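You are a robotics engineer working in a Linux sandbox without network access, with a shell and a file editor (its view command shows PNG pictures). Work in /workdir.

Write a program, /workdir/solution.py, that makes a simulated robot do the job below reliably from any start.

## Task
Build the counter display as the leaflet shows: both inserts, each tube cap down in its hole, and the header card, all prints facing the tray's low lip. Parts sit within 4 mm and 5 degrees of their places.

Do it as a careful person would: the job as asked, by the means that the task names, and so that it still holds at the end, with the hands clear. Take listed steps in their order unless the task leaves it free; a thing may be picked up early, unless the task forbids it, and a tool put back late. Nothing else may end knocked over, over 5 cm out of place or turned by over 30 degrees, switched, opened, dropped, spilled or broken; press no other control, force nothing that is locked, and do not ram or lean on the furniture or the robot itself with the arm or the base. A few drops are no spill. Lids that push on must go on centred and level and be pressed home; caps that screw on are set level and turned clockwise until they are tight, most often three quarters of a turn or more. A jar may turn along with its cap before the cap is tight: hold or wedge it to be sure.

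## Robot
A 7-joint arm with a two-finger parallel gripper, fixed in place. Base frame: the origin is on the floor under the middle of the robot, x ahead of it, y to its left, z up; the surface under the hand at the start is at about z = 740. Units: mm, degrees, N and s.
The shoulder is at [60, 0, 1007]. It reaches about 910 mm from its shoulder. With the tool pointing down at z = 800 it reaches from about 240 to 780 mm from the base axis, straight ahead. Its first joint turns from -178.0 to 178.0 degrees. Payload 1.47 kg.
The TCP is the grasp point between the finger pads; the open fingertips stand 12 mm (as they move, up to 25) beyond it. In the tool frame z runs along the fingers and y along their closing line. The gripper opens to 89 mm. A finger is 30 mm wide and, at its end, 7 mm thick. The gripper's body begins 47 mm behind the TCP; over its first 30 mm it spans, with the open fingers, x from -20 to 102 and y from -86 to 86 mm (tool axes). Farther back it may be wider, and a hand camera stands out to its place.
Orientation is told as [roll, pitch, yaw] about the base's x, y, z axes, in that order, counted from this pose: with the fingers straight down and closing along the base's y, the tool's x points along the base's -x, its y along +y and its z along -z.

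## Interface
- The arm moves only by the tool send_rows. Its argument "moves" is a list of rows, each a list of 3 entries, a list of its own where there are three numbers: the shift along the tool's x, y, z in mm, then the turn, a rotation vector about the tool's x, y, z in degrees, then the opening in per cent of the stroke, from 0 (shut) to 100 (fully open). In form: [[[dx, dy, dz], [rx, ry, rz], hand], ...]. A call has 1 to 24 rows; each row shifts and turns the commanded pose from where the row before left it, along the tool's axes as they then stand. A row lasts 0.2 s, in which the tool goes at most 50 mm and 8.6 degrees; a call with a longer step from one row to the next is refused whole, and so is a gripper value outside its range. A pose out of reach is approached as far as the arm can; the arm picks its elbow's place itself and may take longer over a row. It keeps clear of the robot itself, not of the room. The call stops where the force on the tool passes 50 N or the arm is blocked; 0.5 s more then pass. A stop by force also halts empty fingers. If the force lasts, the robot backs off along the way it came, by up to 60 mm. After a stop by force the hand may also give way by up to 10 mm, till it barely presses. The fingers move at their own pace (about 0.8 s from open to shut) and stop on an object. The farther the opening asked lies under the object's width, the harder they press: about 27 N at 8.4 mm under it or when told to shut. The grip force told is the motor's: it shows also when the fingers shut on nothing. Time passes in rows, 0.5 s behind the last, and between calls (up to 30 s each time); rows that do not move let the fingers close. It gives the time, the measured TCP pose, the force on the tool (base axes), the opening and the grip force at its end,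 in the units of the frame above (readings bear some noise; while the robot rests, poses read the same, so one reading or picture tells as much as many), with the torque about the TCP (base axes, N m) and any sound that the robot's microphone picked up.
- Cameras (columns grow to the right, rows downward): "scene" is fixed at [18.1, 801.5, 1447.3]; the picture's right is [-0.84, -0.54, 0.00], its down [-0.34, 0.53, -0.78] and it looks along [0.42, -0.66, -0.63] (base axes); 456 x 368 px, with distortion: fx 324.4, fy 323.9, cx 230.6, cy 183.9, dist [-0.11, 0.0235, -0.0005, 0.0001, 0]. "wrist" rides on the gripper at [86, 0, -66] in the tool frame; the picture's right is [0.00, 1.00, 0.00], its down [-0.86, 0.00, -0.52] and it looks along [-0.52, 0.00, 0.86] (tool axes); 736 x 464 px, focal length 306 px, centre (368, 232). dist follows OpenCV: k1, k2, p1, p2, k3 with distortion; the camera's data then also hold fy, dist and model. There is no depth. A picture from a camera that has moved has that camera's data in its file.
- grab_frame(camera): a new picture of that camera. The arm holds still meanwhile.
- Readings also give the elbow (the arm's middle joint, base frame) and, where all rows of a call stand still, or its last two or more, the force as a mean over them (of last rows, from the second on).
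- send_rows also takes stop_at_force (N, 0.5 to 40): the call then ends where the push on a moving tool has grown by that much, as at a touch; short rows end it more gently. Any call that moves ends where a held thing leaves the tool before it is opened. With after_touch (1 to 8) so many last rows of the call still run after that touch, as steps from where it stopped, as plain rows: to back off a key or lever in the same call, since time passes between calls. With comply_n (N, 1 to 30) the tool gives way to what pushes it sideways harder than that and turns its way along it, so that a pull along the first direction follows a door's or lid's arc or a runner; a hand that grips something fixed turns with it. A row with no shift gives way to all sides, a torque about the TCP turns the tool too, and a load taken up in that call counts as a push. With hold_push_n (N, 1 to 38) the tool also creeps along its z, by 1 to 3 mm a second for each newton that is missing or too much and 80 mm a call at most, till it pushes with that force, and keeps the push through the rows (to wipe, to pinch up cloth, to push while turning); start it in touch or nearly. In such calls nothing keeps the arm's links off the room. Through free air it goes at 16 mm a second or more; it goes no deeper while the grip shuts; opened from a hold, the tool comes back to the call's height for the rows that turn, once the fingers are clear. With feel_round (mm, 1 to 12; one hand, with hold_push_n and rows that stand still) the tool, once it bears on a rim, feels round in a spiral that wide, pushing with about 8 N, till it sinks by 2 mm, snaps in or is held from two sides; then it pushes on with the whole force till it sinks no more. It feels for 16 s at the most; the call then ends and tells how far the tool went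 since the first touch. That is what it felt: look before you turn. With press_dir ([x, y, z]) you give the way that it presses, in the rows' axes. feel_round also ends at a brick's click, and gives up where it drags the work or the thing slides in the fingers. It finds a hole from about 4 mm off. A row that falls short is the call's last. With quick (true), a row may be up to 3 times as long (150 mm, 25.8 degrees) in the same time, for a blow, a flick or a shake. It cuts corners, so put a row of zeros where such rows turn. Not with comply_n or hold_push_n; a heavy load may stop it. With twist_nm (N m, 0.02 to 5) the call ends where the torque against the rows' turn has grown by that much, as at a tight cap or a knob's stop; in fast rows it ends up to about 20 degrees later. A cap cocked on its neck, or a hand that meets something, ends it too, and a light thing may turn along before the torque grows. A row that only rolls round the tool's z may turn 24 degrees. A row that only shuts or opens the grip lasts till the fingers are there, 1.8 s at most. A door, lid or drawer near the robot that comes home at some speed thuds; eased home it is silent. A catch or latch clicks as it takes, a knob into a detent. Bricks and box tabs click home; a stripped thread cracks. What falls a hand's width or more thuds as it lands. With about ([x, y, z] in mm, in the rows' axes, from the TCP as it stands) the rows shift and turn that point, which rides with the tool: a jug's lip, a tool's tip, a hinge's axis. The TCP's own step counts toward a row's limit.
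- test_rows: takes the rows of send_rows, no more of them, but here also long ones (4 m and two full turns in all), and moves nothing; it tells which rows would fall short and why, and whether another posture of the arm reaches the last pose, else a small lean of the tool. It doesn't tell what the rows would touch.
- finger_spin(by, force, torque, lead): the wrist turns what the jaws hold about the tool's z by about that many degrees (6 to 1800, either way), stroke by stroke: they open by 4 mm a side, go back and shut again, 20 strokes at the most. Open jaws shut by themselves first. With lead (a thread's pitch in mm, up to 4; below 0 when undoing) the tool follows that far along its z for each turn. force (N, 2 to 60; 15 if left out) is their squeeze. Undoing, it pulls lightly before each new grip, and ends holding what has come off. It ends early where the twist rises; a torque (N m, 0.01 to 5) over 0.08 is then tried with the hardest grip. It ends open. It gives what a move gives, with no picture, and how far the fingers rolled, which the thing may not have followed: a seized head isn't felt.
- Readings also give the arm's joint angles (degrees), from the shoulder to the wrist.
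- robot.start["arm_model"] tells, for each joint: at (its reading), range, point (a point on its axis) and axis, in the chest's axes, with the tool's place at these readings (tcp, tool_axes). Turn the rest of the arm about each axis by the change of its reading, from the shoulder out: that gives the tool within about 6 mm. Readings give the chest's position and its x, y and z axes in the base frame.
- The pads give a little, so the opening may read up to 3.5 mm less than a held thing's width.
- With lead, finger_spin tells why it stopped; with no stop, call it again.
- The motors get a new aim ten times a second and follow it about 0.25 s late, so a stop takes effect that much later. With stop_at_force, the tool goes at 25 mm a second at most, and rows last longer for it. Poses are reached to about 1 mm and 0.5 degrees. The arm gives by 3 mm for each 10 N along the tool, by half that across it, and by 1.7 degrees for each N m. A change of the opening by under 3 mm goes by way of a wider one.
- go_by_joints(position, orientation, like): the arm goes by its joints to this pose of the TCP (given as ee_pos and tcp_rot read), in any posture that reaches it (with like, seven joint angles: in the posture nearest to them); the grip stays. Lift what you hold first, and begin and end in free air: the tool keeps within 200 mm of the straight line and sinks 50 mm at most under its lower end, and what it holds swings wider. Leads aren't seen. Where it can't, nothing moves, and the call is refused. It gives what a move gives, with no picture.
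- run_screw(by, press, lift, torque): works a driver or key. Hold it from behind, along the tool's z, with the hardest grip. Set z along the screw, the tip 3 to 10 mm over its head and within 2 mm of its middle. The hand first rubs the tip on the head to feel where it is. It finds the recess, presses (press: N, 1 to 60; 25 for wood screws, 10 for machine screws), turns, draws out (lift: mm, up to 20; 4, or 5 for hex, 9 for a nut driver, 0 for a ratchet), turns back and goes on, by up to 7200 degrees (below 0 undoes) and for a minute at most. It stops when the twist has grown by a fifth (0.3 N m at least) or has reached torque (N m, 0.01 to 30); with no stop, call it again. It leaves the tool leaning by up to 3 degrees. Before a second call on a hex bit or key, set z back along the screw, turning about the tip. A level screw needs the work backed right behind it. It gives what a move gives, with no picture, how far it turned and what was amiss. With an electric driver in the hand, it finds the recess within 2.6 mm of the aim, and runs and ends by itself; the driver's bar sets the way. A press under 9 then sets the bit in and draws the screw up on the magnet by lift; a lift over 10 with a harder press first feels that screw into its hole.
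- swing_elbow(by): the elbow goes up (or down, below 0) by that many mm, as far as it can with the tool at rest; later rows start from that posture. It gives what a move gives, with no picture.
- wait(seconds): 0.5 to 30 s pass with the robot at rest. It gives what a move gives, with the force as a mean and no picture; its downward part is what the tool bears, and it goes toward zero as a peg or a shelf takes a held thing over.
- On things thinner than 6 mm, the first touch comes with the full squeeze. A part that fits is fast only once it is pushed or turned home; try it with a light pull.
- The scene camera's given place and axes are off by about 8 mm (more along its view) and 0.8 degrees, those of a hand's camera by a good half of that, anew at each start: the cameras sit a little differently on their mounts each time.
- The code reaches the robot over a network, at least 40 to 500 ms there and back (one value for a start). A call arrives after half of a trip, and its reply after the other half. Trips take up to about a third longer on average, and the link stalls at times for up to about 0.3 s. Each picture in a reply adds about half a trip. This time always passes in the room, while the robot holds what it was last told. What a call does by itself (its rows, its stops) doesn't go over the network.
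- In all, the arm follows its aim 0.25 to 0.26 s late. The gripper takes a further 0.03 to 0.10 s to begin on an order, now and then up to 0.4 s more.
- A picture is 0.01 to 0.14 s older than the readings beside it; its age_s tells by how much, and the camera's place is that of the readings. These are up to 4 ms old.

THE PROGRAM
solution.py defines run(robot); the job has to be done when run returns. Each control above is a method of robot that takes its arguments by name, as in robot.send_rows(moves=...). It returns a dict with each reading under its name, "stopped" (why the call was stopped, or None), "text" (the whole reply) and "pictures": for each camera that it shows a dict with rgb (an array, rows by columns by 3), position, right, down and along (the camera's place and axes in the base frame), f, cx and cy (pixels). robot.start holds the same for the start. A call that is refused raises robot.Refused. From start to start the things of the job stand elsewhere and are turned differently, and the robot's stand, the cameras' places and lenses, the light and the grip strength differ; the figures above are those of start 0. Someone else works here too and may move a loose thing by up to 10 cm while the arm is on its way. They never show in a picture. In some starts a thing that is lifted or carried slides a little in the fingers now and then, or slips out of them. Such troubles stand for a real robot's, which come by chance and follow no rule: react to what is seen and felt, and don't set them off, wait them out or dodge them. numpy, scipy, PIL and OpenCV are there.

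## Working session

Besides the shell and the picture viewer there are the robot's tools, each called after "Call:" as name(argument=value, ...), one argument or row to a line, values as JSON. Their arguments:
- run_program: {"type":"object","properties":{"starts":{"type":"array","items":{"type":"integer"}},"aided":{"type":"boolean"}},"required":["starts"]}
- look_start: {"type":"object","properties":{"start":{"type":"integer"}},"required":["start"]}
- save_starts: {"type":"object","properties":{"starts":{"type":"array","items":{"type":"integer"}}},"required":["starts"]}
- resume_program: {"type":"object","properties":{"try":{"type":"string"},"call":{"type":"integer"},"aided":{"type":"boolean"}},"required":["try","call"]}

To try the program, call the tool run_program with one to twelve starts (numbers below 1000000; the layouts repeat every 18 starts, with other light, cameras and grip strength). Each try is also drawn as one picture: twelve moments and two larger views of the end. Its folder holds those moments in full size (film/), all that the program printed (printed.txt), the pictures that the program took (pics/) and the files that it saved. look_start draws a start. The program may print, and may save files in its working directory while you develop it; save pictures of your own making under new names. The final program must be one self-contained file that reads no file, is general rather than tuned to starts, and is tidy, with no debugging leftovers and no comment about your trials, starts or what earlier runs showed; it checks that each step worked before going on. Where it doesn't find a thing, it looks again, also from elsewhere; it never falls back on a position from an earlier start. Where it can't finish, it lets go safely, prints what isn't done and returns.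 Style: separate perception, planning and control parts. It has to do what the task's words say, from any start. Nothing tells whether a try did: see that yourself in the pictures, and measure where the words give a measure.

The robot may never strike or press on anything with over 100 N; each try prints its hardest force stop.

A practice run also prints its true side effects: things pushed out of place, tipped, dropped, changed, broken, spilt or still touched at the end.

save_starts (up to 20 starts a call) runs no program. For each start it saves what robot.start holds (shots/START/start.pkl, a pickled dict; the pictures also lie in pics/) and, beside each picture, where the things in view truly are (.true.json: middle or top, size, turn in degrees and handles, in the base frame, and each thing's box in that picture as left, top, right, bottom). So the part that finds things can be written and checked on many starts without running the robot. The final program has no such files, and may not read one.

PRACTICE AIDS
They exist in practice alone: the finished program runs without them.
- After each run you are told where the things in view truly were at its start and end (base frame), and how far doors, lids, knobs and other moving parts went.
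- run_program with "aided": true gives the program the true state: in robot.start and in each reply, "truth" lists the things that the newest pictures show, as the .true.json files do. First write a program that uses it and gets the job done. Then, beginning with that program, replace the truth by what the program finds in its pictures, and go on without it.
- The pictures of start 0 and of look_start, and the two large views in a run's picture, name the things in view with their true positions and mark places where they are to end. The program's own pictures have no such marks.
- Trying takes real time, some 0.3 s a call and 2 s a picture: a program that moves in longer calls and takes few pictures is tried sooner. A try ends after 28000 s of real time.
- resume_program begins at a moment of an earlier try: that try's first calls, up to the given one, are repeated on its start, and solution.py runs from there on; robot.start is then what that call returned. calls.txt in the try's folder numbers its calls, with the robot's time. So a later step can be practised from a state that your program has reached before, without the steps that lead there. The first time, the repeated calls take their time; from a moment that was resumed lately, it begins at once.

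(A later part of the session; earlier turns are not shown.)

```bash
cd /workdir; cat dev/src/c_see.py
```

```text
# ======================================================================================
# Perception
# ======================================================================================

# How far a fit may move a thing: shifts along, then turns about, its level axes or those of the fingers.
ON_TABLE = np.array([30, 30, 0, 0, 0, 15.0])
LEANING = np.array([3, 3, 0, 2, 0, 1.0])
ASKEW = np.array([30, 30, 15, 20, 20, 20.0])
BETWEEN_PADS = np.array([10, 1, 10, 1, 10, 0.5])
DANGLING = np.array([5, 0.2, 0.15, 2, 1.2, 0])
HANGING = np.array([5, 0.15, 0.5, 2, 1, 0.1])
NESTED = np.array([1, 1, 0, 0, 0, 0.5])
IN_SLOT = np.array([1.5, 1, 0, 2, 0, 0.5])
MOUNT_SPREAD = np.array([6, 6, 12, 0.8, 0.8, 0.8])
SPOTS_ASKEW = 1500


def colour_maps(rgb, grey):
    """For each named colour, how well each pixel shows it (0 to 1), judged against the table's grey."""
    red, green, blue = np.moveaxis(np.log((rgb + 6) / (grey + 6)), -1, 0)
    hue = np.degrees(np.arctan2(blue - green, red - green))
    strength, light = np.hypot(blue - green, red - green), green

    def tint(low, high, least):
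        return ramp(hue, low - 4, low + 4) * ramp(hue, high + 4, high - 4) * ramp(strength, 0.7 * least, 1.3 * least)

    plain = ramp(strength, 0.14, 0.08)
    maps = {"plain": plain * ramp(light, -1.2, -0.9), "coloured": 1 - plain,
            "white": plain * ramp(light, 0.15, 0.3), "cap": ramp(strength, 0.34, 0.24) * ramp(light, -0.9, -0.6),
            "table": plain * ramp(light, 0.38, 0.24) * ramp(light, -1.2, -0.9),
            "paper": ramp(strength, 0.2, 0.14) * ramp(light, 0.1, 0.24),
            "pale": ramp(strength, 0.3, 0.22) * ramp(light, 0.05, 0.25),
            "brown": tint(-56, -15, 0.17) * ramp(light, -0.1, -0.3),
            "card": tint(-62, -20, 0.09) * ramp(light, 0.2, 0.0),
            "tan": tint(-74, -46, 0.24),
            "pink": tint(-22, 30, 0.13), "green": tint(-170, -98, 0.13), "blue": tint(105, 165, 0.3),
            "cream": tint(-92, -44, 0.09),
            "board": tint(-95, -35, 0.08) * ramp(strength, 0.36, 0.28) * ramp(light, -0.7, -0.5),
            "black": ramp(light, -0.8, -1.0) * ramp(strength, 0.3, 0.2)}
    maps.update({"cream print": np.maximum(maps["cream"], maps["brown"]), "pink print": maps["pink"],
                 "green print": maps["green"], "cream": maps["cream"] * ramp(strength, 0.44, 0.35)})
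    maps["bright tan"] = maps["tan"] * ramp(light, -0.2, 0.0)
    maps["lit board"] = np.maximum(maps["board"], maps["pale"])
    maps["part"] = np.maximum(maps["coloured"], maps["white"])
    maps["print"] = np.maximum(maps["card"], maps["pale"])
    return {name: (255 * values).astype(np.uint8) for name, values in maps.items()}


class View:
    """One picture of the wrist camera, taken at a pose of the tool."""

    def __init__(self, picture, tool, eye):
        self.eye, self.given = eye, tool @ eye.given
        self.focal, self.centre = picture["f"], np.array([picture["cx"], picture["cy"]]) - 0.5
        self.rgb = cv2.GaussianBlur(np.asarray(picture["rgb"], np.float32), (0, 0), 0.6)
        self.maps = colour_maps(cv2.GaussianBlur(self.rgb, (0, 0), 0.7), self._table_grey())
        self.open = ~self._hand()

    @property
    def pose(self):
        return self.given @ self.eye.mount

    def project(self, points, pose=None):
        """The pixels of some points; those that are not in front of the lens fall far outside."""
        pose = self.pose if pose is None else pose
        seen = (points - pose[:3, 3]) @ pose[:3, :3]
        ahead = seen[..., 2:] > 15
        return np.where(ahead, seen[..., :2] / np.where(ahead, seen[..., 2:], 1) * self.focal + self.centre, -1e4)

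    def lookup(self, image, pixels):
        """The values of an image at the nearest pixels, zero outside it."""
        height, width = image.shape[:2]
        column, row = np.moveaxis(np.rint(pixels).astype(int), -1, 0)
        inside = (column > 1) & (column < width - 2) & (row > 1) & (row < height - 2)
        return image[row * inside, column * inside] * inside

    def colours(self, pixels):
        return cv2.remap(self.rgb, pixels.astype(np.float32), None, cv2.INTER_LINEAR, borderMode=cv2.BORDER_REPLICATE)

    def hides(self, things, points):
        """Which points lie behind or in any of the things, or close to the outline of a held one."""
        into, half = solids(things)
        half = half + np.reshape([1.5 * (thing.rest == "held") for thing in things for _ in thing.shape.boxes], (-1, 1))
        start, end = placed(into, self.pose[None, :3, 3]), placed(into, points)
        along = end - start + 1e-9
        low, high = (-half[:, None] - start) / along, (half[:, None] - start) / along
        enters, leaves = np.minimum(low, high).max(-1), np.maximum(low, high).min(-1)
        return ((enters < leaves) & (enters < 0.995) & (leaves > 0)).any(0)

    def cover(self, thing):
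        """Takes a thing's outline out of the part of the picture that is looked at."""
        corners = thing.shape.corners
        spokes = np.linspace(corners, corners.mean(0), 12).reshape(-1, 3)
        pixels = self.project(placed(thing.pose, spokes))
        pixels = pixels[pixels[:, 0] > -1e4]
        if len(pixels) > 2:
            mask = np.zeros(self.open.shape, np.uint8)
            cv2.fillConvexPoly(mask, cv2.convexHull(pixels.astype(np.int32)), 1)
            self.open = self.open & (cv2.dilate(mask, np.ones((5, 5), np.uint8)) == 0)

    def _table_grey(self):
        """The table's colour in this picture: the commonest one near the last known."""
        pixels = self.project(lattice(range(400, 780, 6), range(-330, 560, 6), [self.eye.table]))
        pixels = pixels[self.lookup(np.ones(self.rgb.shape[:2], bool), pixels)]
        if len(pixels) > 150:
            seen = np.log(self.colours(pixels[:, None])[:, 0] + 6)
            seen = seen[seen[:, 1] > np.log(55)]
            grey = np.median(seen, 0) if self.eye.grey is None else np.log(self.eye.grey + 6)
            for spread in (0.14, 0.08, 0.06):
                off = seen - grey
                alike = seen[(np.ptp(off, axis=1) < spread) & (np.abs(off[:, 1]) < 0.3)]
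                if len(alike) > 60:
                    grey = np.median(alike, 0)
            if self.eye.grey is None:
                self.eye.grey = np.exp(grey) - 6
            return (np.exp(grey) - 6).astype(np.float32)
        return np.float32([120, 120, 120] if self.eye.grey is None else self.eye.grey)

    def _hand(self):
        black = (self.maps["black"] > 128).astype(np.uint8)
        black[:int(self.centre[1]) + 25] = 0
        black = cv2.morphologyEx(black, cv2.MORPH_OPEN, np.ones((7, 7), np.uint8))
        black = cv2.morphologyEx(black, cv2.MORPH_CLOSE, np.ones((9, 9), np.uint8))
        return cv2.dilate(black, np.ones((9, 9), np.uint8)) > 0


@dataclass
class Edges:
    """Points of a thing, in its own axes, with the edges found for them in one view."""
    view: View
    points: np.ndarray
    normals: np.ndarray
    pixels: np.ndarray
    sought: int

    def misfit(self, pose, camera=None):
        return ((self.view.project(placed(pose, self.points), camera) - self.pixels) * self.normals).sum(1)


def silhouette(view, thing):
    """Points along a thing's outline in a view, with the outward normals there."""
    points, normals, hulls = [], [], []
    for corners in thing.shape.pieces:
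        pixels = view.project(placed(thing.pose, corners))
        if pixels.min() <= -1e4:
            return np.zeros((0, 3)), np.zeros((0, 2))
        first = cv2.convexHull(pixels.astype(np.float32), returnPoints=False)[:, 0]
        second = np.roll(first, -1)
        sides = pixels[second] - pixels[first]
        outward = unit(sides[:, ::-1] * (1, -1))
        outward *= np.sign((outward * (pixels[first] - pixels[first].mean(0))).sum(1, keepdims=True))
        ends = np.r_[0, np.cumsum(np.minimum(np.linalg.norm(sides, axis=1), 300))]
        side, share = np.divmod(np.interp(np.arange(1, ends[-1], 3), ends, np.arange(len(ends))), 1)
        side = side.astype(int)
        points.append(corners[first[side]] + share[:, None] * (corners[second[side]] - corners[first[side]]))
        normals.append(outward[side])
        hulls.append((outward, (outward * pixels[first]).sum(1)))
    points, normals = np.vstack(points), np.vstack(normals)
    pixels = view.project(placed(thing.pose, points))
    outer = np.all([(pixels @ outward.T - levels).max(1) > -0.15 for outward, levels in hulls], axis=0)
    return points[outer], normals[outer]


def rim_line(view, thing, rim):
    """The points of a rim that face the camera, with the normals that lead away from its colour."""
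    pixels, ahead, outside = (view.project(placed(thing.pose, rim.points + step))
                              for step in (0, np.cross(rim.outward, rim.facing), rim.outward))
    normals = unit((ahead - pixels)[:, ::-1] * (1, -1))
    normals *= np.sign(((outside - pixels) * normals).sum(1, keepdims=True))
    seen = ((placed(inverse(thing.pose), view.pose[None, :3, 3]) - rim.points) * rim.facing).sum(1) > 0
    return rim.points[seen], normals[seen]


def find_edges(view, thing, line, colour, reach, blockers, beyond=None):
    """Seeks, along each normal of a line, the strongest step from a colour to another, or to a darker or paler one."""
    points, normals = line
    world = placed(thing.pose, points)
    pixels = view.project(world)
    free = view.lookup(view.open, pixels) & ~view.hides(blockers, world)
    points, normals, pixels = points[free], normals[free], pixels[free]
    if not len(points):
        return Edges(view, points, normals, pixels, 0)
    offsets = np.arange(-reach, reach + 0.01, 0.25)
    along = lambda extra: pixels[:, None] + normals[:, None] * (offsets[None, :, None] + extra)
    step = np.linalg.norm(view.colours(along(0.9)) - view.colours(along(-0.9)), axis=-1)
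    inner, outer = (view.lookup(view.maps[colour], along(extra)).astype(int) for extra in (-2.2, 2.2))
    ends = outer < inner - 80
    if beyond == "darker":
        ends |= view.colours(along(2.2)).sum(-1) < 0.82 * view.colours(along(-2.2)).sum(-1)
    elif beyond == "paler":
        ends |= view.colours(along(2.2)).min(-1) > 1.18 * view.colours(along(-2.2)).min(-1)
    peak = (step >= np.roll(step, 1, 1)) & (step >= np.roll(step, -1, 1)) & (np.abs(offsets) < reach)
    merit = step * (peak & ends & (inner > 110) & view.lookup(view.open, along(2.2))) * (1 - 0.3 * np.abs(offsets) / reach)
    best, rows = merit.argmax(1).clip(1, len(offsets) - 2), np.arange(len(points))
    before, here, after = (step[rows, best + k] for k in (-1, 0, 1))
    offset = offsets[best] + 0.125 * (after - before) / np.maximum(2 * here - before - after, 1e-3)
    found = merit[rows, best] > 9
    return Edges(view, points[found], normals[found], (pixels + normals * offset[:, None])[found], len(points))


def edges_of(view, thing, reach, blockers):
    """The edges of a thing in a view. Those that lie in shadow or against a like colour are left out."""
    shape, facing = thing.shape, -unit(view.pose[:3, 3] - thing.middle) @ thing.pose[:3, 1]
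    (points, normals), rims = silhouette(view, thing), shape.rims
    wanted, colour = np.full(len(points), thing.rest in shape.rests), shape.colour
    if thing.kind == "card":
        wanted[:] = facing > 0.2
        rims = [rim for rim in rims if abs(facing) < 0.06 or (abs(facing) < 0.35 and rim.outward[1] * facing >= 0)]
        blockers = [*blockers, block_of(thing)] if thing.rest == "upright" else blockers
    elif thing.is_tube:
        dangling = thing.rest == "held" and abs(facing) < 0.2
        wanted = (thing.rest in ("lying", "askew")) | ((points[:, 2] > CAP_HEIGHT) & (not dangling))
        rims = rims if dangling else rims[:1]
        colour = thing.kind.replace("tube", "print") if thing.rest in ("upright", "wedged") else colour
    lines = [((points[wanted], normals[wanted]), colour, "darker" if thing.is_tube else None)]
    lines += [(rim_line(view, thing, rim), rim.colour, rim.beyond) for rim in rims]
    return [find_edges(view, thing, line, colour, reach, blockers, beyond) for line, colour, beyond in lines if len(line[0])]


def joint_edges(view, thing, reach, blockers):
    """The edges of a thing and of the inserts that ride in it, all as points of the thing."""
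    group = [thing, *[rider.at(thing.pose @ rider.pose) for rider in thing.riders]]
    return [replace(found, points=placed(inverse(thing.pose) @ part.pose, found.points))
            for part in group if part is thing or part.kind in INSERT_HEIGHTS
            for found in edges_of(view, part, reach, [*blockers, *[other for other in group if other is not part]])]


def adjusted(misfit, values, spread, scale):
    """The values, expected within a spread around zero, that make the misfits small; outliers count for little."""
    errors = misfit(values)
    slopes = np.stack([(misfit(values + 0.01 * step) - errors) / 0.01 for step in np.eye(len(values))], axis=1)
    change = np.zeros(len(values))
    for _ in range(8):
        weighted = slopes.T / (1 + ((errors + slopes @ change) / scale) ** 2)
        change = -np.linalg.solve(weighted @ slopes + np.diag(spread ** -2.0), weighted @ errors + values / spread ** 2)
    return values + change


@dataclass
class Fit:
    """A thing at a fitted pose, with how many of its edges were found there, and their share of those in view."""
    thing: Thing
    count: int
    share: float


def nudged(thing, twist, pivot=None):
    """A thing's pose after a twist in the axes of a pivot, by default the level ones at its origin."""
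    pivot = frame(thing.pose[:3, 3], heading(thing.pose)) if pivot is None else pivot
    return pivot @ twisted(twist) @ inverse(pivot) @ thing.pose


class Eye:
    """Finds things in views. Learns how the camera really sits on the hand and how high the table is."""

    def __init__(self, picture, tool):
        camera = frame(picture["position"])
        camera[:3, :3] = Rotation.from_matrix(np.transpose([picture["right"], picture["down"], picture["along"]])).as_matrix()
        self.given, self.mount = inverse(tool) @ camera, np.eye(4)
        self.table = TABLE_HEIGHT
        self.grey = None

    @staticmethod
    def likeness(views, patches, poses):
        """For each pose, how well the views show the patches (0 to 1); unseen patches count for little."""
        total = np.zeros(len(poses))
        for patch in patches:
            world = placed(poses, patch.points)
            shown, seen = np.zeros(world.shape[:2]), np.zeros(world.shape[:2])
            for view in views:
                pixels = view.project(world)
                weight = view.lookup(view.open, pixels).astype(float)
                if patch.facing is not None:
                    sight = unit(view.pose[:3, 3] - world)
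                    weight *= ramp((sight * (poses[:, :3, :3] @ patch.facing)[:, None]).sum(-1), 0.08, 0.3)
                shown += weight * view.lookup(view.maps[patch.colour], pixels) / 255
                seen += weight
            share = (shown if patch.shown else seen - shown) / np.maximum(seen, 1e-6)
            trust = np.minimum(seen, 1)
            total += np.log(0.02 + 0.98 * ((share * trust).sum(1) + 0.1) / (trust.sum(1) + 0.3))
        return np.exp(total / len(patches))

    def shows(self, views, thing):
        """How well the views show a thing at its pose; a tube may lie on either face."""
        poses = [thing.pose, thing.pose @ frame(yaw=180)] if thing.is_tube else [thing.pose]
        return self.likeness(views, thing.shape.rests[thing.rest].patches, np.array(poses)).max()

    def misses(self, view, thing, others):
        """Whether a view shows the whole place of a thing that rests on the table, and the thing is not there."""
        if thing.rest not in ("lying", "upright"):
            return False
        points = placed(thing.pose, thing.shape.rests[thing.rest].patches[1].points)
        sight = view.pose[:3, 3] - thing.middle
        if np.linalg.norm(sight) > 520 or unit(sight) @ (-thing.pose[:3, 1] if thing.kind == "card" else (0, 0, 1)) < 0.45:
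            return False
        clear = view.lookup(view.open, view.project(points)) & ~view.hides(others, points)
        return clear.all() and self.shows([view], thing) < 0.35

    def search(self, views, kind, rest, spots, count=1):
        """The likeliest poses of a kind of thing near some spots, as (likeness, thing)."""
        shape = SHAPES[kind]
        way = shape.rests[rest]

        def posed(places):
            poses = np.tile(np.eye(4), (len(places), 1, 1))
            poses[:, :3, :3] = Rotation.from_euler("xyz", places[:, 3:], degrees=True).as_matrix()
            poses[:, :3, 3] = places[:, :3]
            return poses @ way.pose

        def rated(places, patches):
            parts = np.array_split(places, len(places) // 20000 + 1) if len(places) else []
            return np.concatenate([[]] + [self.likeness(views, patches, posed(part)) for part in parts])

        spots = np.vstack([spots + height * UP for height in way.heights])
        scores = rated(np.c_[spots, np.tile((0, 0, -90), (len(spots), 1))], way.patches[:1])
        best = np.argsort(-scores)[:SPOTS_ASKEW if rest == "askew" else None]
        spots = spots[best[scores[best] > 0.4]]
        turns = lattice(way.rolls, way.pitches, way.yaws)
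        places = np.c_[np.repeat(spots, len(turns), 0), np.tile(turns, (len(spots), 1))]
        places = places[rated(places, way.patches[1:2]) > 0.5]
        scores, found = rated(places, way.patches), []
        steps = [shape.grain] * 2 + [span.step * (len(span) > 1) for span in (way.heights, way.rolls, way.pitches, way.yaws)]
        around = np.random.default_rng(0).uniform(-0.7, 0.7, (400, 6)) * steps
        while len(found) < count and scores.max(initial=0) > 0.3:
            near = places[scores.argmax()] + around
            fine = rated(near, way.patches)
            thing = Thing(kind, posed(near[fine >= fine.max() - 0.01].mean(0, keepdims=True))[0], rest)
            found.append((fine.max(), thing))
            middles = placed(inverse(thing.pose) @ posed(places), shape.middle[None])[:, 0]
            scores[(np.abs(middles - shape.middle) < np.ptp(shape.corners, axis=0) / 2 + 12).all(1)] = 0
        return sorted(found, key=lambda entry: -entry[0])

    def fit(self, views, thing, freedom=ON_TABLE, blockers=(), reaches=(7, 4, 2, 2), pivot=None):
        """Moves a thing till its edges lie on those in the views."""
        axes = np.eye(6)[freedom > 0]
        values, moved = np.zeros(len(axes)), thing
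        for reach in reaches:
            edges = [found for view in views for found in joint_edges(view, moved, reach, blockers)]

            def misfit(trial):
                pose = nudged(thing, trial @ axes, pivot)
                return np.concatenate([[]] + [found.misfit(pose) for found in edges])

            values = adjusted(misfit, values, axes @ freedom, max(0.5, reach / 4))
            moved = thing.at(nudged(thing, values @ axes, pivot))
        count = sum((np.abs(found.misfit(moved.pose)) < 1).sum() for found in edges)
        return Fit(moved, count, count / max(20, sum(found.sought for found in edges)))

    def best_fit(self, view, thing, freedom, starts, blockers=(), pivot=None):
        """Of the fits that begin at some twists away from a thing's pose, the one that explains most edges."""
        fits = [self.fit([view], thing.at(nudged(thing, np.array(start, float), pivot)), freedom, blockers,
                         (12, 7, 4, 2, 2), pivot) for start in starts]
        return max(fits, key=lambda fit: (fit.share > thing.shape.sure, fit.count))

    def steady_fit(self, view, thing, freedom, starts, blockers):
        """The fit of a thing that has most likely stayed where it was; a far one has to explain clearly more edges."""
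        near = self.fit([view], thing, freedom, blockers, (4, 2, 2))
        far = self.best_fit(view, thing, freedom, starts, blockers)
        return far if far.count > 1.2 * near.count else near

    def calibrate(self, views, things, blockers=(), reaches=(6, 4, 2, 2)):
        """Fits the camera's mount and the places of some things on the table to the views, all at once."""
        spread = np.r_[MOUNT_SPREAD, np.tile(ON_TABLE[[0, 1, 5]], len(things))]

        def posed(trial):
            return [nudged(thing, np.r_[x, y, 0, 0, 0, yaw]) for thing, (x, y, yaw) in zip(things, trial[6:].reshape(-1, 3))]

        for reach in reaches:
            pairs = [(thing, found) for thing in things for view in views
                     for found in edges_of(view, thing, reach, [other for other in blockers if other is not thing])]

            def misfit(trial):
                cameras = {view: view.given @ twisted(trial) for view in views}
                poses = dict(zip(things, posed(trial)))
                return np.concatenate([[]] + [found.misfit(poses[thing], cameras[found.view]) for thing, found in pairs])

            start = np.r_[twist_between(np.eye(4), self.mount), np.zeros(3 * len(things))]
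            values = adjusted(misfit, start, spread, max(0.5, reach / 4))
            for thing, pose in zip(things, posed(values)):
                thing.pose = pose
            self.mount = twisted(values)
```

```bash
cd /workdir; cat dev/src/d_stock.py
```

```text
WORK_AREA = ((200, 1050), (-560, 780))
LIKELY, SUPPORTED, FEW_EDGES = 0.62, 0.3, 22
OFF_TABLE = ("askew", "wedged")
PARTS = collections.Counter(["card", "tray", *INSERT_HEIGHTS, *[colour + " tube" for row in TUBE_ROWS.values() for colour in row]])


def area_around(point, radius):
    return [(value - radius, value + radius) for value in point[:2]]


def table_spots(eye, kind, area):
    """The spots at which a kind of thing is sought in an area (x range, y range) of the table."""
    return lattice(*[np.arange(*span, SHAPES[kind].grain) for span in area], [eye.table])


def insert_spots(things, xs, ys):
    """Spots on the tops of the inserts among some things."""
    return [placed(thing.pose, lattice(xs, ys, [INSERT_HEIGHTS[thing.kind]])) for thing in things if thing.kind in INSERT_HEIGHTS]


def resting_spots(eye, kind, rest, area, others):
    """Where a thing may rest. A tube may also stand on an insert, or be wedged in one of its holes."""
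    if rest == "wedged":
        return np.vstack(insert_spots(others, HOLE_XS, [0]))
    perched = rest == "upright" and kind.endswith("tube")
    return np.vstack([table_spots(eye, kind, area), *insert_spots(others if perched else [], range(-90, 91, 5), range(-25, 26, 5))])


def masked(views, things):
    """Copies of some views in which the things are not looked at."""
    copies = [copy.copy(view) for view in views]
    for view, thing in itertools.product(copies, things):
        view.cover(thing)
    return copies


def resting_freedom(thing):
    return ASKEW if thing.rest in OFF_TABLE else LEANING if thing.kind == "card" else ON_TABLE


def first_guesses(thing):
    """The twists from which a thing is fitted: the card may lean either way, and a loose insert's holes look alike."""
    if thing.kind == "card":
        return [(0, 0, 0, lean, 0, 0) for lean in (0, 2, -2)]
    loose_insert = thing.kind in INSERT_HEIGHTS and thing.rest != "built"
    return [(holes * HOLE_PITCH, 0, 0, 0, 0, 0) for holes in ((0, 1, -1) if loose_insert else (0,))]


def variants(thing):
    """The poses that a thing's colours don't tell apart."""
    return [thing, thing.at(thing.pose @ frame(yaw=180))] if thing.kind == "tray" else [thing]


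def print_side(views, tube, others):
    """1 if the views show a tube's dark label on the side that its pose tells, -1 if on the other, 0 if they don't tell."""
    votes = 0
    for view in views:
        side = -unit(view.pose[:3, 3] - tube.middle) @ tube.pose[:3, 1]
        points = placed(tube.pose, tube_face(np.linspace(-8, 8, 9), (41, 32, 83, 90)) * (1, np.sign(side), 1))
        pixels = view.project(points)
        if abs(side) > 0.5 and view.lookup(view.open, pixels).all() and not view.hides(others, points).any():
            label, beyond = view.colours(pixels[:, None]).sum(-1).reshape(-1, 2).T
            contrast = np.median(label / np.maximum(beyond, 1))
            votes += np.sign(side) * (1 if contrast < 0.72 else -1 if contrast > 0.84 else 0)
    return np.sign(votes)


def fills_hole(view, tube):
    """Whether a tube is in the hole in which it should stand. An empty hole is far darker than the insert's top, and no greener."""
    rings = (circle(radius, (0, 0, HOLE_DEPTH)) for radius in (HOLE_RADIUS / 3, HOLE_RADIUS + 6))
    hole, top = (np.median(view.colours(view.project(placed(tube.pose, ring))[:, None])[:, 0], 0) for ring in rings)
    red, green, _ = (hole + 6) / (top + 6)
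    return hole.sum() > 0.58 * top.sum() or green > 1.04 * red


def sightings(eye, views, kind, area, others, rests, count=1):
    """Up to count things of a kind that rest in an area, best first; others are known and not sought.

    It takes views from several sides to find a thing that rests askew, or a tube that is wedged in a hole.
    Such a tube counts as upright.
    """
    others = [other for other in others if other.kind not in ("block", "obstacle")]
    rated = []
    for rest in rests:
        aloft = rest in OFF_TABLE or (rest == "upright" and kind.endswith("tube"))
        clear = masked(views, [other for other in others if not aloft or other.kind in (kind, "leaflet", "card")])
        for likeness, rough in eye.search(clear, kind, rest, resting_spots(eye, kind, rest, area, others), count + 3):
            for variant in variants(rough) if likeness > LIKELY else []:
                fit = eye.fit(clear, variant, resting_freedom(variant), others, (10, 7, 4, 2, 2) if aloft else (7, 4, 2, 2))
                likeness = eye.shows(clear, fit.thing)
                if likeness > LIKELY and fit.count > FEW_EDGES and fit.share * (likeness if rough.is_tube else 1) > SUPPORTED:
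                    rated.append((likeness * fit.share * (0.85 if aloft else 1), fit.thing))
    found = []
    for _, thing in sorted(rated, key=lambda entry: -entry[0]):
        if len(found) < count and all(np.linalg.norm(thing.middle - other.middle) > 22 for other in found + others):
            reversed_tube = thing.is_tube and print_side(views, thing, others) < 0
            found.append(thing.at(thing.pose @ frame(yaw=180 * reversed_tube), "upright" if thing.rest == "wedged" else None))
    return found


def stock_of(eye, views):
    """Finds everything on the table in the first views, and roughly the camera's mount with it."""

    def roughly(kind, seen, count=1, rest="upright"):
        found = eye.search(seen, kind, rest, table_spots(eye, kind, WORK_AREA), count)
        return [thing for likeness, thing in found if likeness > LIKELY]

    clear = masked(views, roughly("leaflet", views) + roughly("card", views))
    large = roughly("tray", clear) + roughly("tall insert", clear, 2)
    tubes = [tube for kind, count in PARTS.items() if "lying" in SHAPES[kind].rests
             for tube in roughly(kind, masked(clear, large), count, "lying")]
    eye.calibrate(clear, tubes, reaches=(12, 9, 6, 4, 2))
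    things = roughly("leaflet", views) + roughly("tin", views)
    for kind, count in PARTS.items():
        things += sightings(eye, views, kind, WORK_AREA, things, [next(iter(SHAPES[kind].rests))], count)
    return things + [block_of(thing) for thing in things if thing.kind == "card"]
```

```bash
cd /workdir; cat dev/src/e_plan.py
```

```text
# ======================================================================================
# Planning
# ======================================================================================

FINGERS_DOWN = np.diag([1.0, -1, -1, 1])
CAMERA_AT, CAMERA_SLANT = np.array([86.0, 0, -66]), 31.0
FINGER_HALF_WIDTH, STROKE = 15.0, 89.0
TRAVEL_MARGIN, TABLE_MARGIN, DRAG = 16.0, 24.0, 50.0
CARD_TIP = 3.0


def hand(at, yaw, tilt=0.0):
    """A tool pose with the camera on the side of the azimuth yaw; tilt swings the fingers away from that side."""
    return frame(at, yaw, tilt) @ FINGERS_DOWN


def fingertip(width):
    """How far the fingertips stand beyond the TCP at an opening."""
    return np.sqrt(55 ** 2 - (width / 2 - 8.84) ** 2) - 30.04


def hand_balls(width):
    """Balls (x, y, z, radius) in the tool's axes that cover the hand."""
    tip, pad = fingertip(width), width / 2
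    finger = [*[(x, pad + y, tip - z, 0) for x in both(FINGER_HALF_WIDTH) for y in (0, 7) for z in (0, 11)],
              *[(x, pad + 3.5, tip - z, 3.5) for x in (-8, 0, 8) for z in (3.5, 11)],
              *[(x, pad + 6.5, tip - z, 7) for x in both(9) for z in (22, 33)],
              *[(x, pad + 12, tip - 45, 12) for x in both(8)], (0, pad + 25, tip - 63, 20), (0, pad / 2 + 36, -77, 23),
              (0, 18, -102, 40), (-49, 15, -100, 18), (-49, 15, -128, 18)]
    body = [(0, 0, -135, 45), (95, 0, -76, 30), (60, 0, -88, 27), (55, 0, -125, 27),
            (0, 0, -175, 48), (0, 0, -215, 52), (0, 0, -250, 55)]
    return np.r_[finger, np.multiply(finger, (1, -1, 1, 1)), body]


def part_balls(thing):
    """Balls (x, y, z, radius) in a part's axes that mark out its surface."""
    if thing.is_tube:
        heights = np.linspace(CAP_RADIUS, TUBE_LENGTH - 2, 8)
        return np.r_[[(side * (x - r), 0, z, r + 0.5) for x, r, z in zip(*tube_section(heights), heights) for side in (-1, 1)],
                     np.c_[circle(CAP_RADIUS, (0, 0, 0), 6), np.zeros(6)]]
    low, high = thing.shape.corners.min(0), thing.shape.corners.max(0)
    points = lattice(*[np.linspace(a, b, int((b - a) / 18) + 2) if b - a > 5 else [0] for a, b in zip(low, high)])
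    return np.c_[points, np.full(len(points), CARD_THICKNESS / 2 * (thing.kind == "card"))]


def gaps(points, boxes):
    """The distance from each point to the nearest box; below zero inside one."""
    into, half = boxes
    flat = points.reshape(-1, 3)
    low, high = flat.min(0), flat.max(0)
    near = np.linalg.norm(np.maximum(np.abs(placed(into, (low + high)[None] / 2)[:, 0]) - half, 0), axis=1)
    near = near < np.linalg.norm(high - low) / 2 + 130
    beyond = np.abs(placed(into[near], flat)) - half[near, None]
    distance = np.linalg.norm(np.maximum(beyond, 0), axis=-1) + np.minimum(beyond.max(-1), 0)
    return distance.min(0, initial=130).reshape(points.shape[:-1])


class Kinematics:
    """The arm's joints, with the elbow up and the third joint at zero wherever a posture is chosen."""

    POINTS = np.array([(0, 0, 0), (0, 0, 0), (0, 0, 293), (52.5, 0, 293), (-25, 0, 635.5), (-25, 0, 635.5),
                       (-101, 0, 732.5)])
    TOOL = frame((-101, 0, 882.3), yaw=180)
    WRIST_HOUSING = POINTS[5] + [(0, -38, 0), (0, -38, -55), (0, -20, -110)]
    LOW = np.array([-165, -108, -1, 30, -150, 12, -166])
    HIGH = np.array([165, 110, 1, 168, 150, 165, 166])
    SWEEP = np.array([10, 10, 6, 8, 5, 5, 2.5])

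    def __init__(self, shoulder):
        self.shoulder = np.asarray(shoulder, float)

    def forward(self, joints):
        """The tool poses, and the middles of balls that cover the forearm, for rows of joint angles."""
        joints = np.radians(np.atleast_2d(joints))
        chain, links = frame(self.shoulder), []
        for index, point in enumerate(self.POINTS):
            links.append(chain)
            a, b = (0, 1) if index % 2 == 0 else (2, 0)
            turn = np.tile(np.eye(4), (len(joints), 1, 1))
            turn[:, a, a] = turn[:, b, b] = np.cos(joints[:, index])
            turn[:, b, a] = np.sin(joints[:, index])
            turn[:, a, b] = -turn[:, b, a]
            turn[:, :3, 3] = point - turn[:, :3, :3] @ point
            chain = chain @ turn
        elbow, wrist = (placed(links[index], self.POINTS[index, None]) for index in (3, 5))
        forearm = elbow + np.linspace(0.4, 1, 4)[:, None] * (wrist - elbow)
        return chain @ self.TOOL, np.concatenate([forearm, placed(links[5], self.WRIST_HOUSING)], axis=1)

    def posture(self, pose, like=None):
        """Joint angles that reach a pose, nearest to some others; None where there are none."""
        last = np.radians(np.arange(-168, 169, 1.5))
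        cos, sin = np.cos(last)[:, None], np.sin(last)[:, None]
        along = pose[:3, 2]
        offset, hinge = sin * pose[:3, 1] - cos * pose[:3, 0], -sin * pose[:3, 0] - cos * pose[:3, 1]
        wrist = pose[:3, 3] - 246.8 * along + 76 * offset - self.shoulder
        upper, fore = np.hypot(52.5, 293), np.hypot(77.5, 342.5)
        upper_slant, fore_slant = np.arctan2(52.5, 293), np.arctan2(77.5, 342.5)
        stretch = ((wrist ** 2).sum(1) - upper ** 2 - fore ** 2) / (2 * upper * fore)
        bend = np.arccos(np.clip(stretch, -1, 1))
        base = np.arctan2(wrist[:, 1], wrist[:, 0])
        lift = (np.arctan2(np.hypot(wrist[:, 0], wrist[:, 1]), wrist[:, 2]) - upper_slant
                - np.arctan2(fore * np.sin(bend), upper + fore * np.cos(bend)))
        elbow = bend + upper_slant + fore_slant
        forearm = np.c_[np.sin(lift + elbow) * np.cos(base), np.sin(lift + elbow) * np.sin(base), np.cos(lift + elbow)]
        side = np.c_[-np.sin(base), np.cos(base), 0 * base]
        roll = np.arctan2(-(hinge * np.cross(side, forearm)).sum(1), (hinge * side).sum(1))
        pitch = np.arctan2(-(offset * forearm).sum(1), forearm @ along)
        angles = np.degrees(np.c_[base, lift, 0 * base, elbow, roll, pitch, last])
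        skew = (forearm * hinge).sum(1)
        found = [angles[i] + skew[i] / (skew[i] - skew[i + 1]) * wrapped(angles[i + 1] - angles[i])
                 for i in np.nonzero((skew[:-1] < 0) != (skew[1:] < 0))[0]]
        found = [joints for joints in found if (joints >= self.LOW).all() and (joints <= self.HIGH).all()]
        like = np.array([0, 0, 0, 90, 0, 90, 0]) if like is None else like
        return min(found, key=lambda joints: self.travel(joints, like), default=None)

    def travel(self, start, end):
        """About how far the hand sweeps between two postures."""
        return np.linalg.norm((np.asarray(start) - end) * self.SWEEP, axis=-1)

    def between(self, start, end, step):
        return np.linspace(start, end, int(self.travel(start, end) / step) + 2)

    def azimuth(self, point):
        return np.degrees(np.arctan2(*(point[:2] - self.shoulder[:2])[::-1]))

    def outward(self, point):
        return unit((point - self.shoulder) * (1, 1, 0))


class Space:
    """The free room for the arm with one opening and one load among some things."""

    def __init__(self, kinematics, table, things, width, load=None, hold=None):
        self.kinematics, self.table = kinematics, table
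        base = frame(kinematics.shoulder * (1, 1, 0) + (0, 0, 900))
        into, half = solids(things)
        self.boxes = np.r_[into, [inverse(base)]], np.r_[half, [(70, 70, 170)]]
        self.balls = hand_balls(width)
        if load is not None:
            balls = part_balls(load)
            self.balls = np.r_[self.balls, np.c_[placed(hold, balls[:, :3]), balls[:, 3]]]

    def clearance(self, joints, table_margin=0.0):
        """For rows of joint angles, the least distance to the things or to a level over the table."""
        poses, forearm = self.kinematics.forward(joints)
        points = np.concatenate([placed(poses, self.balls[:, :3]), forearm], axis=1)
        radii = np.r_[self.balls[:, 3], np.full(forearm.shape[1], 60)]
        return (np.minimum(gaps(points, self.boxes), points[..., 2] - self.table - table_margin) - radii).min(1)

    def route(self, start, goal):
        """Postures that lead freely and low from one to another, or None.

        Short legs are seldom blocked, so a way of short legs is sought first, and then its corners are cut.
        """
        ends = np.array([start, goal])
        path = self._shortest(ends, TRAVEL_MARGIN)
        for margin, extra in ((TRAVEL_MARGIN, 0), (TRAVEL_MARGIN, 150), (TRAVEL_MARGIN / 2, 300)) if path is None else ():
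            path = self._shortest(np.array([*ends, *self._vias(start, goal, extra)]), margin, power=2)
            if path is not None:
                return self._shortest(np.r_[ends, path[1:-1]], margin)
        return path

    def _vias(self, start, goal, extra):
        """Postures above and nearer than the direct way, and some more at random around it."""
        kinematics, chance = self.kinematics, np.random.default_rng(extra)
        swings = (0, 1, 0, 0, 0, 0, 0) * np.array([[4], [8], [13]]) if extra else []
        vias = [start + share * (goal - start) - swing for share in (0, 0.5, 1) for swing in swings]
        offsets = [(share, back, 0, up) for share in (0, 0.33, 0.67, 1) for back in (0, 70, 160)
                   for up in (0, 25, 55, 95, 140, 200, 270)]
        offsets += list(chance.uniform((0, -120, -150, 0), (1, 220, 150, 220), (extra, 4)))
        for share, back, aside, up in offsets:
            joints = start + share * (goal - start)
            pose = kinematics.forward(joints)[0][0]
            out = kinematics.outward(pose[:3, 3])
            via = kinematics.posture(shifted(pose, np.cross((0, 0, 1), out) * aside - out * back + (0, 0, up)), joints)
            if via is not None:
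                vias += [via] + [np.r_[via[:6], end[6]] for end in (start, goal) if abs(end[6] - via[6]) > 30]
        return vias

    def _shortest(self, nodes, margin, power=1):
        """The shortest free way from the first node to the second; the margin may taper toward both."""
        kinematics = self.kinematics
        ends = kinematics.forward(nodes[:2])[0][:, :3, 3]
        tight = self.clearance(nodes[:2], TABLE_MARGIN)

        def free(joints):
            away = np.linalg.norm(kinematics.forward(joints)[0][:, None, :3, 3] - ends, axis=-1)
            return self.clearance(joints, TABLE_MARGIN) >= np.minimum(margin, (tight - 2 + 0.08 * away).min(1))

        nodes = nodes[np.r_[True, True, free(nodes)[2:]]]
        heights = kinematics.forward(nodes)[0][:, 2, 3]
        costs = (kinematics.travel(nodes[:, None], nodes[None]) + 60 + 0.4 * np.abs(heights[:, None] - heights)) ** power
        checked = set()
        for _ in range(600):
            before = dijkstra(costs, indices=1, return_predecessors=True)[1]
            path = [0]
            while path[-1] > 1 or len(path) == 1:
                path.append(before[path[-1]])
            if path[-1] < 0:
                return None
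            legs = list(zip(path, path[1:]))
            blocked = [(a, b) for a, b in legs if (a, b) not in checked and not free(kinematics.between(nodes[a], nodes[b], 16)).all()]
            if not blocked:
                return nodes[path]
            checked.update(legs)
            for a, b in blocked:
                costs[a, b] = costs[b, a] = 0
        return None


@dataclass
class Grasp:
    """How the hand takes a part: by its "top", by its "flanks", or "anyhow".

    hold is the part's pose in the tool's axes; the pads align a thin part with them.
    first_hold is what it was before the part slid.
    """
    pose: np.ndarray
    hold: np.ndarray
    width: float
    opening: float
    release: float
    cost: float
    style: str = "top"

    def __post_init__(self):
        self.first_hold = self.hold


@dataclass
class Station:
    """A tool pose at a part, and the pose before it from which a straight line leads there."""
    pose: np.ndarray
    way: np.ndarray
    before: np.ndarray
    cost: float


@dataclass
class Move:
    """The way of a part from where it rests, its origin, to a target."""
    thing: Thing
    origin: Thing
    grasp: Grasp
    pick: Station
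    target: Thing
    put: Station

    @property
    def cost(self):
        return self.grasp.cost + self.pick.cost + self.put.cost


def top_grasp(thing, side, along, tilt, lean, depth, widths, cost):
    """A grasp over the top of an upright part, across its thickness.

    side: the azimuth of the camera in the part's axes; along: how far toward it the fingers are;
    tilt: within the part's plane; lean: out of it; widths: the part's, before taking, after letting go
    """
    pinch = frame((0, 0, thing.shape.corners[:, 2].max() - depth), side) @ frame((along, 0, 0))
    tool = hand((0, 0, 0), 0, tilt) @ frame((0, 0, -fingertip(widths[0])))
    leaning = pinch @ frame(roll=lean) @ tool
    cost += 0.4 * abs(along) + 1.5 * abs(tilt) + 6 * abs(lean)
    return Grasp(thing.pose @ leaning, inverse(leaning if thing.kind in INSERT_HEIGHTS else pinch @ tool), *widths, cost)


def insert_grasps(insert, firm):
    """Grasps of an insert; the firm ones are upright, near the middle and shallow enough for the tray."""

    def widths(lean):
        width = INSERT_WIDTH + 0.22 * abs(lean)
        return width, width + 17, width + 13

    depth = 17 if insert.kind == "tall insert" else 11
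    if firm:
        return [top_grasp(insert, side, along, 0, 0, depth, widths(0), 0) for side in (0, 180) for along in (0, 20, -20, 40, -40)]
    return [top_grasp(insert, side, along, tilt, lean, 15, widths(lean), 0) for side in (0, 180)
            for along in (0, 30, -30, 60, -60) for tilt in (0, 20, -20, 35, -35) for lean in (0, 6, -6, 12, -12, 18, -18)]


def leading_corner(hold):
    """The held card's lower corner on the camera's side, in the tool's axes; its x points out of the card's end."""
    return hold @ frame(yaw=180 * (hold[0, 0] < 0)) @ frame((CARD_WIDTH / 2, 0, 0))


def tipped(pose, hold, angle):
    """A tool pose turned about the held card's leading corner, so that the other corner rises."""
    corner = leading_corner(hold)
    return pose @ corner @ frame(pitch=angle) @ inverse(corner)


def card_grasps(card):
    """Grasps of the card; those from which the camera sees the near edge from top to bottom come first."""
    widths = (CARD_THICKNESS, 30, 22)
    grasps = [top_grasp(card, side, along, tilt, lean, 22, widths, 0) for side in (0, 180) for along in (25, 45, 65, 0, -30, -60)
              for tilt in (0, 8, -8, 15, -15, 30, -30, 45, -45) for lean in range(-15, 16, 3)]
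    for grasp in grasps:
        corner = leading_corner(grasp.hold)
        sight = corner[:3, 3] - CAMERA_AT
        grasp.cost += 60 * (sight @ corner[:3, 0] > -12 or sight[0] > 0.05 * sight[2])
    return grasps


def crimp_grasps(tube, best_side):
    return [top_grasp(tube, side, 0, tilt, 0, 16, (5, 30, 22), 80 * (side != best_side))
            for side in (0, 180) for tilt in (0, 12, -12)]


def flank_grasp(tube, table, side, tilt, along, lean, cost):
    """A grasp of a lying tube by its flanks, with the fingers' lowest corner just over the table.
< truncated lines 311-368 >
...ngs, as they stand now, as the part of the table that may be used."""
        feet = np.vstack([placed(thing.pose, thing.shape.corners) for thing in self.things])
        self.ground = cv2.convexHull(feet[feet[:, 2] < self.eye.table + 60, :2].astype(np.float32))

    def space(self, width, load=None, hold=None, without=()):
        things = [thing for thing in self.things if thing not in without and thing.rest != "held"]
        return Space(self.kinematics, self.eye.table, things, width, load, hold)

    def outer_end(self, pose):
        """0 where a pose's x axis points away from the robot, else 180."""
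        return 0 if pose[:3, 0] @ self.kinematics.outward(pose[:3, 3]) > 0 else 180

    def next_move(self, thing, goals):
        """The first move on a thing's way to one of its goals, or None where there is no way."""
        if thing.kind == "card":
            return self._move(thing, thing, card_grasps(thing), goals)
        if not thing.is_tube:
            def direct(insert):
                return self._move(thing, insert, insert_grasps(insert, True), goals)

            return (direct(thing) or self._move(thing, thing, insert_grasps(thing, False), self.spots(thing), direct)
                    or self._move(thing, thing, insert_grasps(thing, False), goals))
        if thing.rest == "askew":
            grasps = crimp_grasps(thing, self.outer_end(thing.pose)) if thing.pose[2, 2] > 0.85 else []
            return self._move(thing, thing, grasps, self.spots(thing)) or self._move(thing, thing, loose_grasps(thing), self.spots(thing))
        side = self.outer_end(goals[0][1].pose)

        def plant(tube):
            return self._move(thing, tube, crimp_grasps(tube, side), goals)

        def stand(tube):
            return self._move(thing, tube, raising_grasps(tube, self.eye.table), self.spots(thing, tube, True), plant)

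        def shift(grasps):
            return self._move(thing, thing, grasps, self.spots(thing, standing=not lying), stand if lying else plant)

        lying = thing.rest == "lying"
        if lying:
            return stand(thing) or shift(shifting_grasps(thing, self.eye.table))
        return plant(thing) or shift(crimp_grasps(thing, side)) or shift(loose_grasps(thing))

    def clearing_move(self, tube, display):
        """The move that lays a tube elsewhere if the parts of the display would leave no room to take it."""
        later = Planner(self.kinematics, self.eye, self.things + display)
        later.ground, table = self.ground, self.eye.table

        def stand(lying):
            return later._move(tube, lying, raising_grasps(lying, table), later.spots(tube, lying, True), enough=1)

        if tube.rest != "lying" or any(later.pick_station(tube, tube, grasp, spare=3)
                                       for grasp in raising_grasps(tube, table) + shifting_grasps(tube, table, [0])):
            return None
        return self._move(tube, tube, shifting_grasps(tube, table), later.spots(tube), stand)

    def redirected(self, move, targets):
        """A move, whose thing is in the hand, with the first of some targets that can be reached; or None."""
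        for _, target in targets:
            put = self.put_station(move.thing, target, move.grasp)
            if put is not None:
                return replace(move, target=target, put=put)
        return None

    def resting_places(self, move):
        """Where a held thing can be let go other than in the display, the best first."""
        if move.thing.kind != "card":
            if move.thing.is_tube and move.target.rest in ("upright", "built"):
                yield from self.spots(move.thing, standing=True)
            yield from self.spots(move.thing, move.origin)
        yield 0, move.origin

    def _move(self, real, thing, grasps, targets, onward=None, enough=4):
        """The best of the first few moves that bring a thing to a target from which it can go on."""
        picks = ((grasp, self.pick_station(real, thing, grasp)) for grasp in sorted(grasps, key=lambda grasp: grasp.cost))
        picks = (pick for pick in picks if pick[1] is not None)
        picks = list(itertools.islice(picks, 4 if onward or thing.rest == "lying" else None))
        moves = []
        for extra, target in targets if picks else ():
            own = [Move(real, thing.at(thing.pose), grasp, pick, target, put) for grasp, pick in picks
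                   if (put := self.put_station(real, target, grasp)) is not None]
            after = onward(target) if own and onward else None
            if own and (onward is None or after is not None):
                for move in own:
                    move.put.cost += extra + 0.03 * self.kinematics.travel(move.pick.before, move.put.before)
                    move.put.cost += after.cost if after else 0
                moves.append(min(own, key=lambda move: move.cost))
            if len(moves) >= enough:
                break
        return min(moves, key=lambda move: move.cost, default=None)

    def pick_station(self, real, thing, grasp, spare=0.0):
        rise = 34 if thing.kind == "card" else 45 if grasp.style == "top" else 70
        way = -rise * grasp.pose[:3, 2] if grasp.style == "anyhow" else rise * UP
        return self.station(grasp.pose, [way], self.space(grasp.opening + 2 * spare, without=[real]))

    def put_station(self, real, target, grasp):
        pose = target.pose @ inverse(grasp.first_hold if target.rest in ("lying", "askew") else grasp.hold)
        if target.rest != "built":
            away = [-55 * pose[:3, 2] + (0, 0, 20)] if grasp.style != "top" and target.rest == "upright" else []
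            return self.station(pose, [(0, 0, 45)] + away, self.space(max(grasp.opening, grasp.release), without=[real]))
        space = self.space(grasp.release, without=[real])
        if target.kind == "low insert":
            return self.parting(real, pose, grasp) and self.station(raised(pose, 36), [(0, 0, 30)], space)
        rise = {"card": 66, "tall insert": 52}.get(target.kind, HOLE_DEPTH + 22)
        station = self.station(pose, [(0, 0, rise)], space, least=0.5)
        if station is None or target.kind != "card":
            return station
        entry = self.station(raised(tipped(pose, grasp.hold, CARD_TIP + 1), TRAY_RIM - TRAY_FLOOR), [10 * UP], space)
        return entry and replace(station, cost=station.cost + entry.cost)

    def parting(self, insert, pose, grasp):
        """The station at which the low insert is let go, for the tool pose that would put it in its place; or None.

        No finger fits between the inserts. The rear one stays over the tall insert, and the low one is
        tipped forward, as far as the arm can reach, to bring its front edge down to the tray's lip.
        """
        tray = next(thing for thing in self.things if thing.kind == "tray")
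        edge = tray.pose @ frame((0, INSERT_PLACES[insert.kind] + INSERT_WIDTH / 2, TRAY_FLOOR))
        tips = lattice(both(FINGER_HALF_WIDTH), both(grasp.width / 2), [fingertip(grasp.width)])
        gripped, space = placed(inverse(grasp.hold), tips)[:, 2].min(), self.space(grasp.release, without=[insert])
        lifts = (frame((0, 0, INSERT_HEIGHTS["tall insert"] + 1 - gripped * np.cos(np.radians(tip))), roll=tip)
                 for tip in (16, 12, 8, 4, 0))
        stations = (self.station(edge @ lift @ inverse(edge) @ pose, [(0, 0, 42)], space, least=0.5) for lift in lifts)
        return next(filter(None, stations), None)

    def touch_station(self, point, yaw, opening, onward=(), without=()):
        """The station at which upright fingers touch a point, and can go on from there along some ways; or None."""
        pose = hand(point + fingertip(opening) * UP, yaw)
        station = self.station(raised(pose, 3), [40 * UP, *onward], self.space(opening, without=without))
        return station and replace(station, pose=pose)

    def dragging(self, tube):
        """The station from which shut fingers, pressed on a tube, drag it along its way into the open; or None."""
        balls = part_balls(tube)
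        outline, boxes = placed(tube.pose, balls[:, :3]), solids([thing for thing in self.things if thing is not tube])
        drags = []
        for way in circle(DRAG, (0, 0, 0), 16):
            room = (gaps(outline + np.linspace(0, 1, 6)[:, None, None] * way, boxes) - balls[:, 3]).min(1)
            inside = cv2.pointPolygonTest(self.ground, tuple((tube.middle + way)[:2]), True)
            if room.min() > min(room[0], 0) - 2 and inside > 0:
                drags.append((min(room[-1], 25) + 0.2 * min(inside, 60) + 0.1 * abs(way @ tube.pose[:3, 2]), way))
        along = np.degrees(np.arctan2(tube.pose[1, 2], tube.pose[0, 2]))
        stations = (self.touch_station(placed(tube.pose, np.array([[0, 0, height]]))[0] + tube_section(height)[1] * UP,
                                       along + turn, 0, [way], [tube])
                    for _, way in sorted(drags, key=lambda drag: -drag[0]) for height in (35, 12, 65) for turn in (0, 180, 90, -90))
        return next(filter(None, stations), None)

    def station(self, pose, ways, space, least=1.0):
        """The station at a pose if straight lines from it along all the ways are free; the first is the way in."""
        joints = self.kinematics.posture(pose)
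        ends = [] if joints is None else [self.kinematics.posture(shifted(pose, way), joints) for way in ways]
        if not ends or any(end is None or self.kinematics.travel(joints, end) > 450 for end in ends):
            return None
        clearance = space.clearance(np.vstack([np.linspace(joints, end, 5) for end in ends]))
        if clearance.min() < least or clearance[4] < 5:
            return None
        stretched, wound = 50 - min(joints[3], ends[0][3]), abs(joints[6]) - 140
        cost = 3 * max(0, 10 - clearance[1:].min()) + 2 * max(0, stretched) + max(0, wound)
        return Station(pose, np.array(ways[-1], float), ends[0], cost)

    def spots(self, real, thing=None, standing=False):
        """Free places on the table for a thing, each with its cost, the best first."""
        thing = thing or real
        low, high = self.ground.min(0)[0], self.ground.max(0)[0]
        places = lattice(np.arange(low[0], high[0], 25), np.arange(low[1], high[1], 25), [self.eye.table])
        reach = np.linalg.norm((places - self.kinematics.shoulder)[:, :2], axis=1)
        inside = np.array([cv2.pointPolygonTest(self.ground, tuple(place[:2]), True) for place in places])
        usable = (reach > 320) & (reach < 690) & (inside > 25)
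        places, reach, inside = places[usable], reach[usable], inside[usable]
        rest = thing.rest if thing.is_tube and not standing else "upright"
        lowest = placed(thing.pose, thing.shape.corners)[:, 2].min() - 4 if rest == "askew" else self.eye.table
        lie = frame(yaw=heading(thing.pose)) if rest == "upright" else shifted(thing.pose, -np.r_[thing.middle[:2], lowest])
        boxes = solids([other for other in self.things if other is not real and other.rest != "held"])
        outline = part_balls(thing)[::2]
        spots = []
        for yaw in range(-180, 180, 30):
            turned = frame(yaw=yaw) @ lie
            room = (gaps(places[:, None] + placed(turned, outline[:, :3]), boxes) - outline[:, 3]).min(1)
            cost = (0.12 * np.linalg.norm((places - thing.middle)[:, :2], axis=1) + 0.5 * np.maximum(0, 90 - room)
                    + 0.5 * np.maximum(0, 90 - inside) + 0.3 * np.maximum(0, reach - 600) + 0.05 * abs(yaw) * (not standing))
            spots += [(price, shifted(turned, place)) for price, place in zip(cost[room > 18], places[room > 18])]
        for price, pose in sorted(spots, key=lambda spot: spot[0])[:900]:
            yield price, thing.at(pose, rest)

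    def looking(self, camera, yaw, tilt):
        """The tool pose that puts the camera at a point."""
        pose = hand((0, 0, 0), yaw, tilt)
        return shifted(pose, camera - pose[:3, :3] @ CAMERA_AT)

    def survey_poses(self, turn=0.0):
        """Tool poses, above everything on the table, from which the camera sees all of it."""
        stops = ((45, 350, 0, -31), (42, 520, 0, -40), (10, 500, 0, -40), (-22, 480, 0, -40), (-25, 350, 0, -31),
                 (-10, 230, -80, -31), (10, 370, 0, -31))
        poses = []
        for azimuth, reach, yaw, tilt in stops:
            camera = frame(self.kinematics.shoulder * (1, 1, 0), azimuth + turn) @ (reach, 0, self.eye.table + 435, 1)
            poses.append(self.looking(camera[:3], azimuth + turn + yaw, tilt))
        return poses

    def vantage(self, space, point, distances, yaws, tilts):
        """The first free posture in which the camera has a point ahead, above the fingers in its picture."""
        return self.first_free(space, (self.looking(point - distance * hand((0, 0, 0), yaw, tilt + CAMERA_SLANT - 8)[:3, 2],
                                                    yaw, tilt)
                                       for distance, tilt, yaw in itertools.product(distances, tilts, yaws)))

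    def first_free(self, space, poses):
        """The posture for the first of some tool poses that is in easy reach and well clear of everything; or None."""
        for joints in map(self.kinematics.posture, poses):
            if joints is not None and joints[3] > 40 and space.clearance(joints, TABLE_MARGIN)[0] > TRAVEL_MARGIN + 8:
                return joints
        return None


@dataclass
class Place:
    """Where a part belongs: its pose in the axes of the part that bears it, and how far it sinks into that one."""
    kind: str
    base: Thing
    offset: np.ndarray
    depth: float
    part: Thing = None
    done: bool = False

    @property
    def pose(self):
        return self.base.pose @ self.offset

    def goals(self):
        turns = (0, 180) if self.kind in INSERT_HEIGHTS else (0,)
        return [(0, Thing(self.kind, self.pose @ frame(yaw=turn), "built")) for turn in turns]


def display_places(planner, tray, inserts):
    """The places in the leaflet's order. A row is filled from its inner end, so the camera sees the free holes."""
    places = [Place(kind, tray, frame((0, INSERT_PLACES[kind], TRAY_FLOOR)), TRAY_RIM - TRAY_FLOOR) for kind in INSERT_HEIGHTS]
    for kind, colours in TUBE_ROWS.items():
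        row = [Place(colour + " tube", inserts[kind], frame((x, 0, INSERT_HEIGHTS[kind] - HOLE_DEPTH)), HOLE_DEPTH)
               for colour, x in zip(colours, HOLE_XS)]
        places += row if planner.outer_end(tray.pose) == 0 else row[::-1]
    return places + [Place("card", tray, frame((0, SLOT_MIDDLE, TRAY_FLOOR)), TRAY_RIM - TRAY_FLOOR)]


def finished_display(planner, tray):
    """The inserts and the tubes as they will stand in the tray."""
    inserts = {kind: Thing(kind, tray.pose @ frame((0, y, TRAY_FLOOR))) for kind, y in INSERT_PLACES.items()}
    return [Thing(place.kind, place.pose, "built") for place in display_places(planner, tray, inserts)[:-1]]
```

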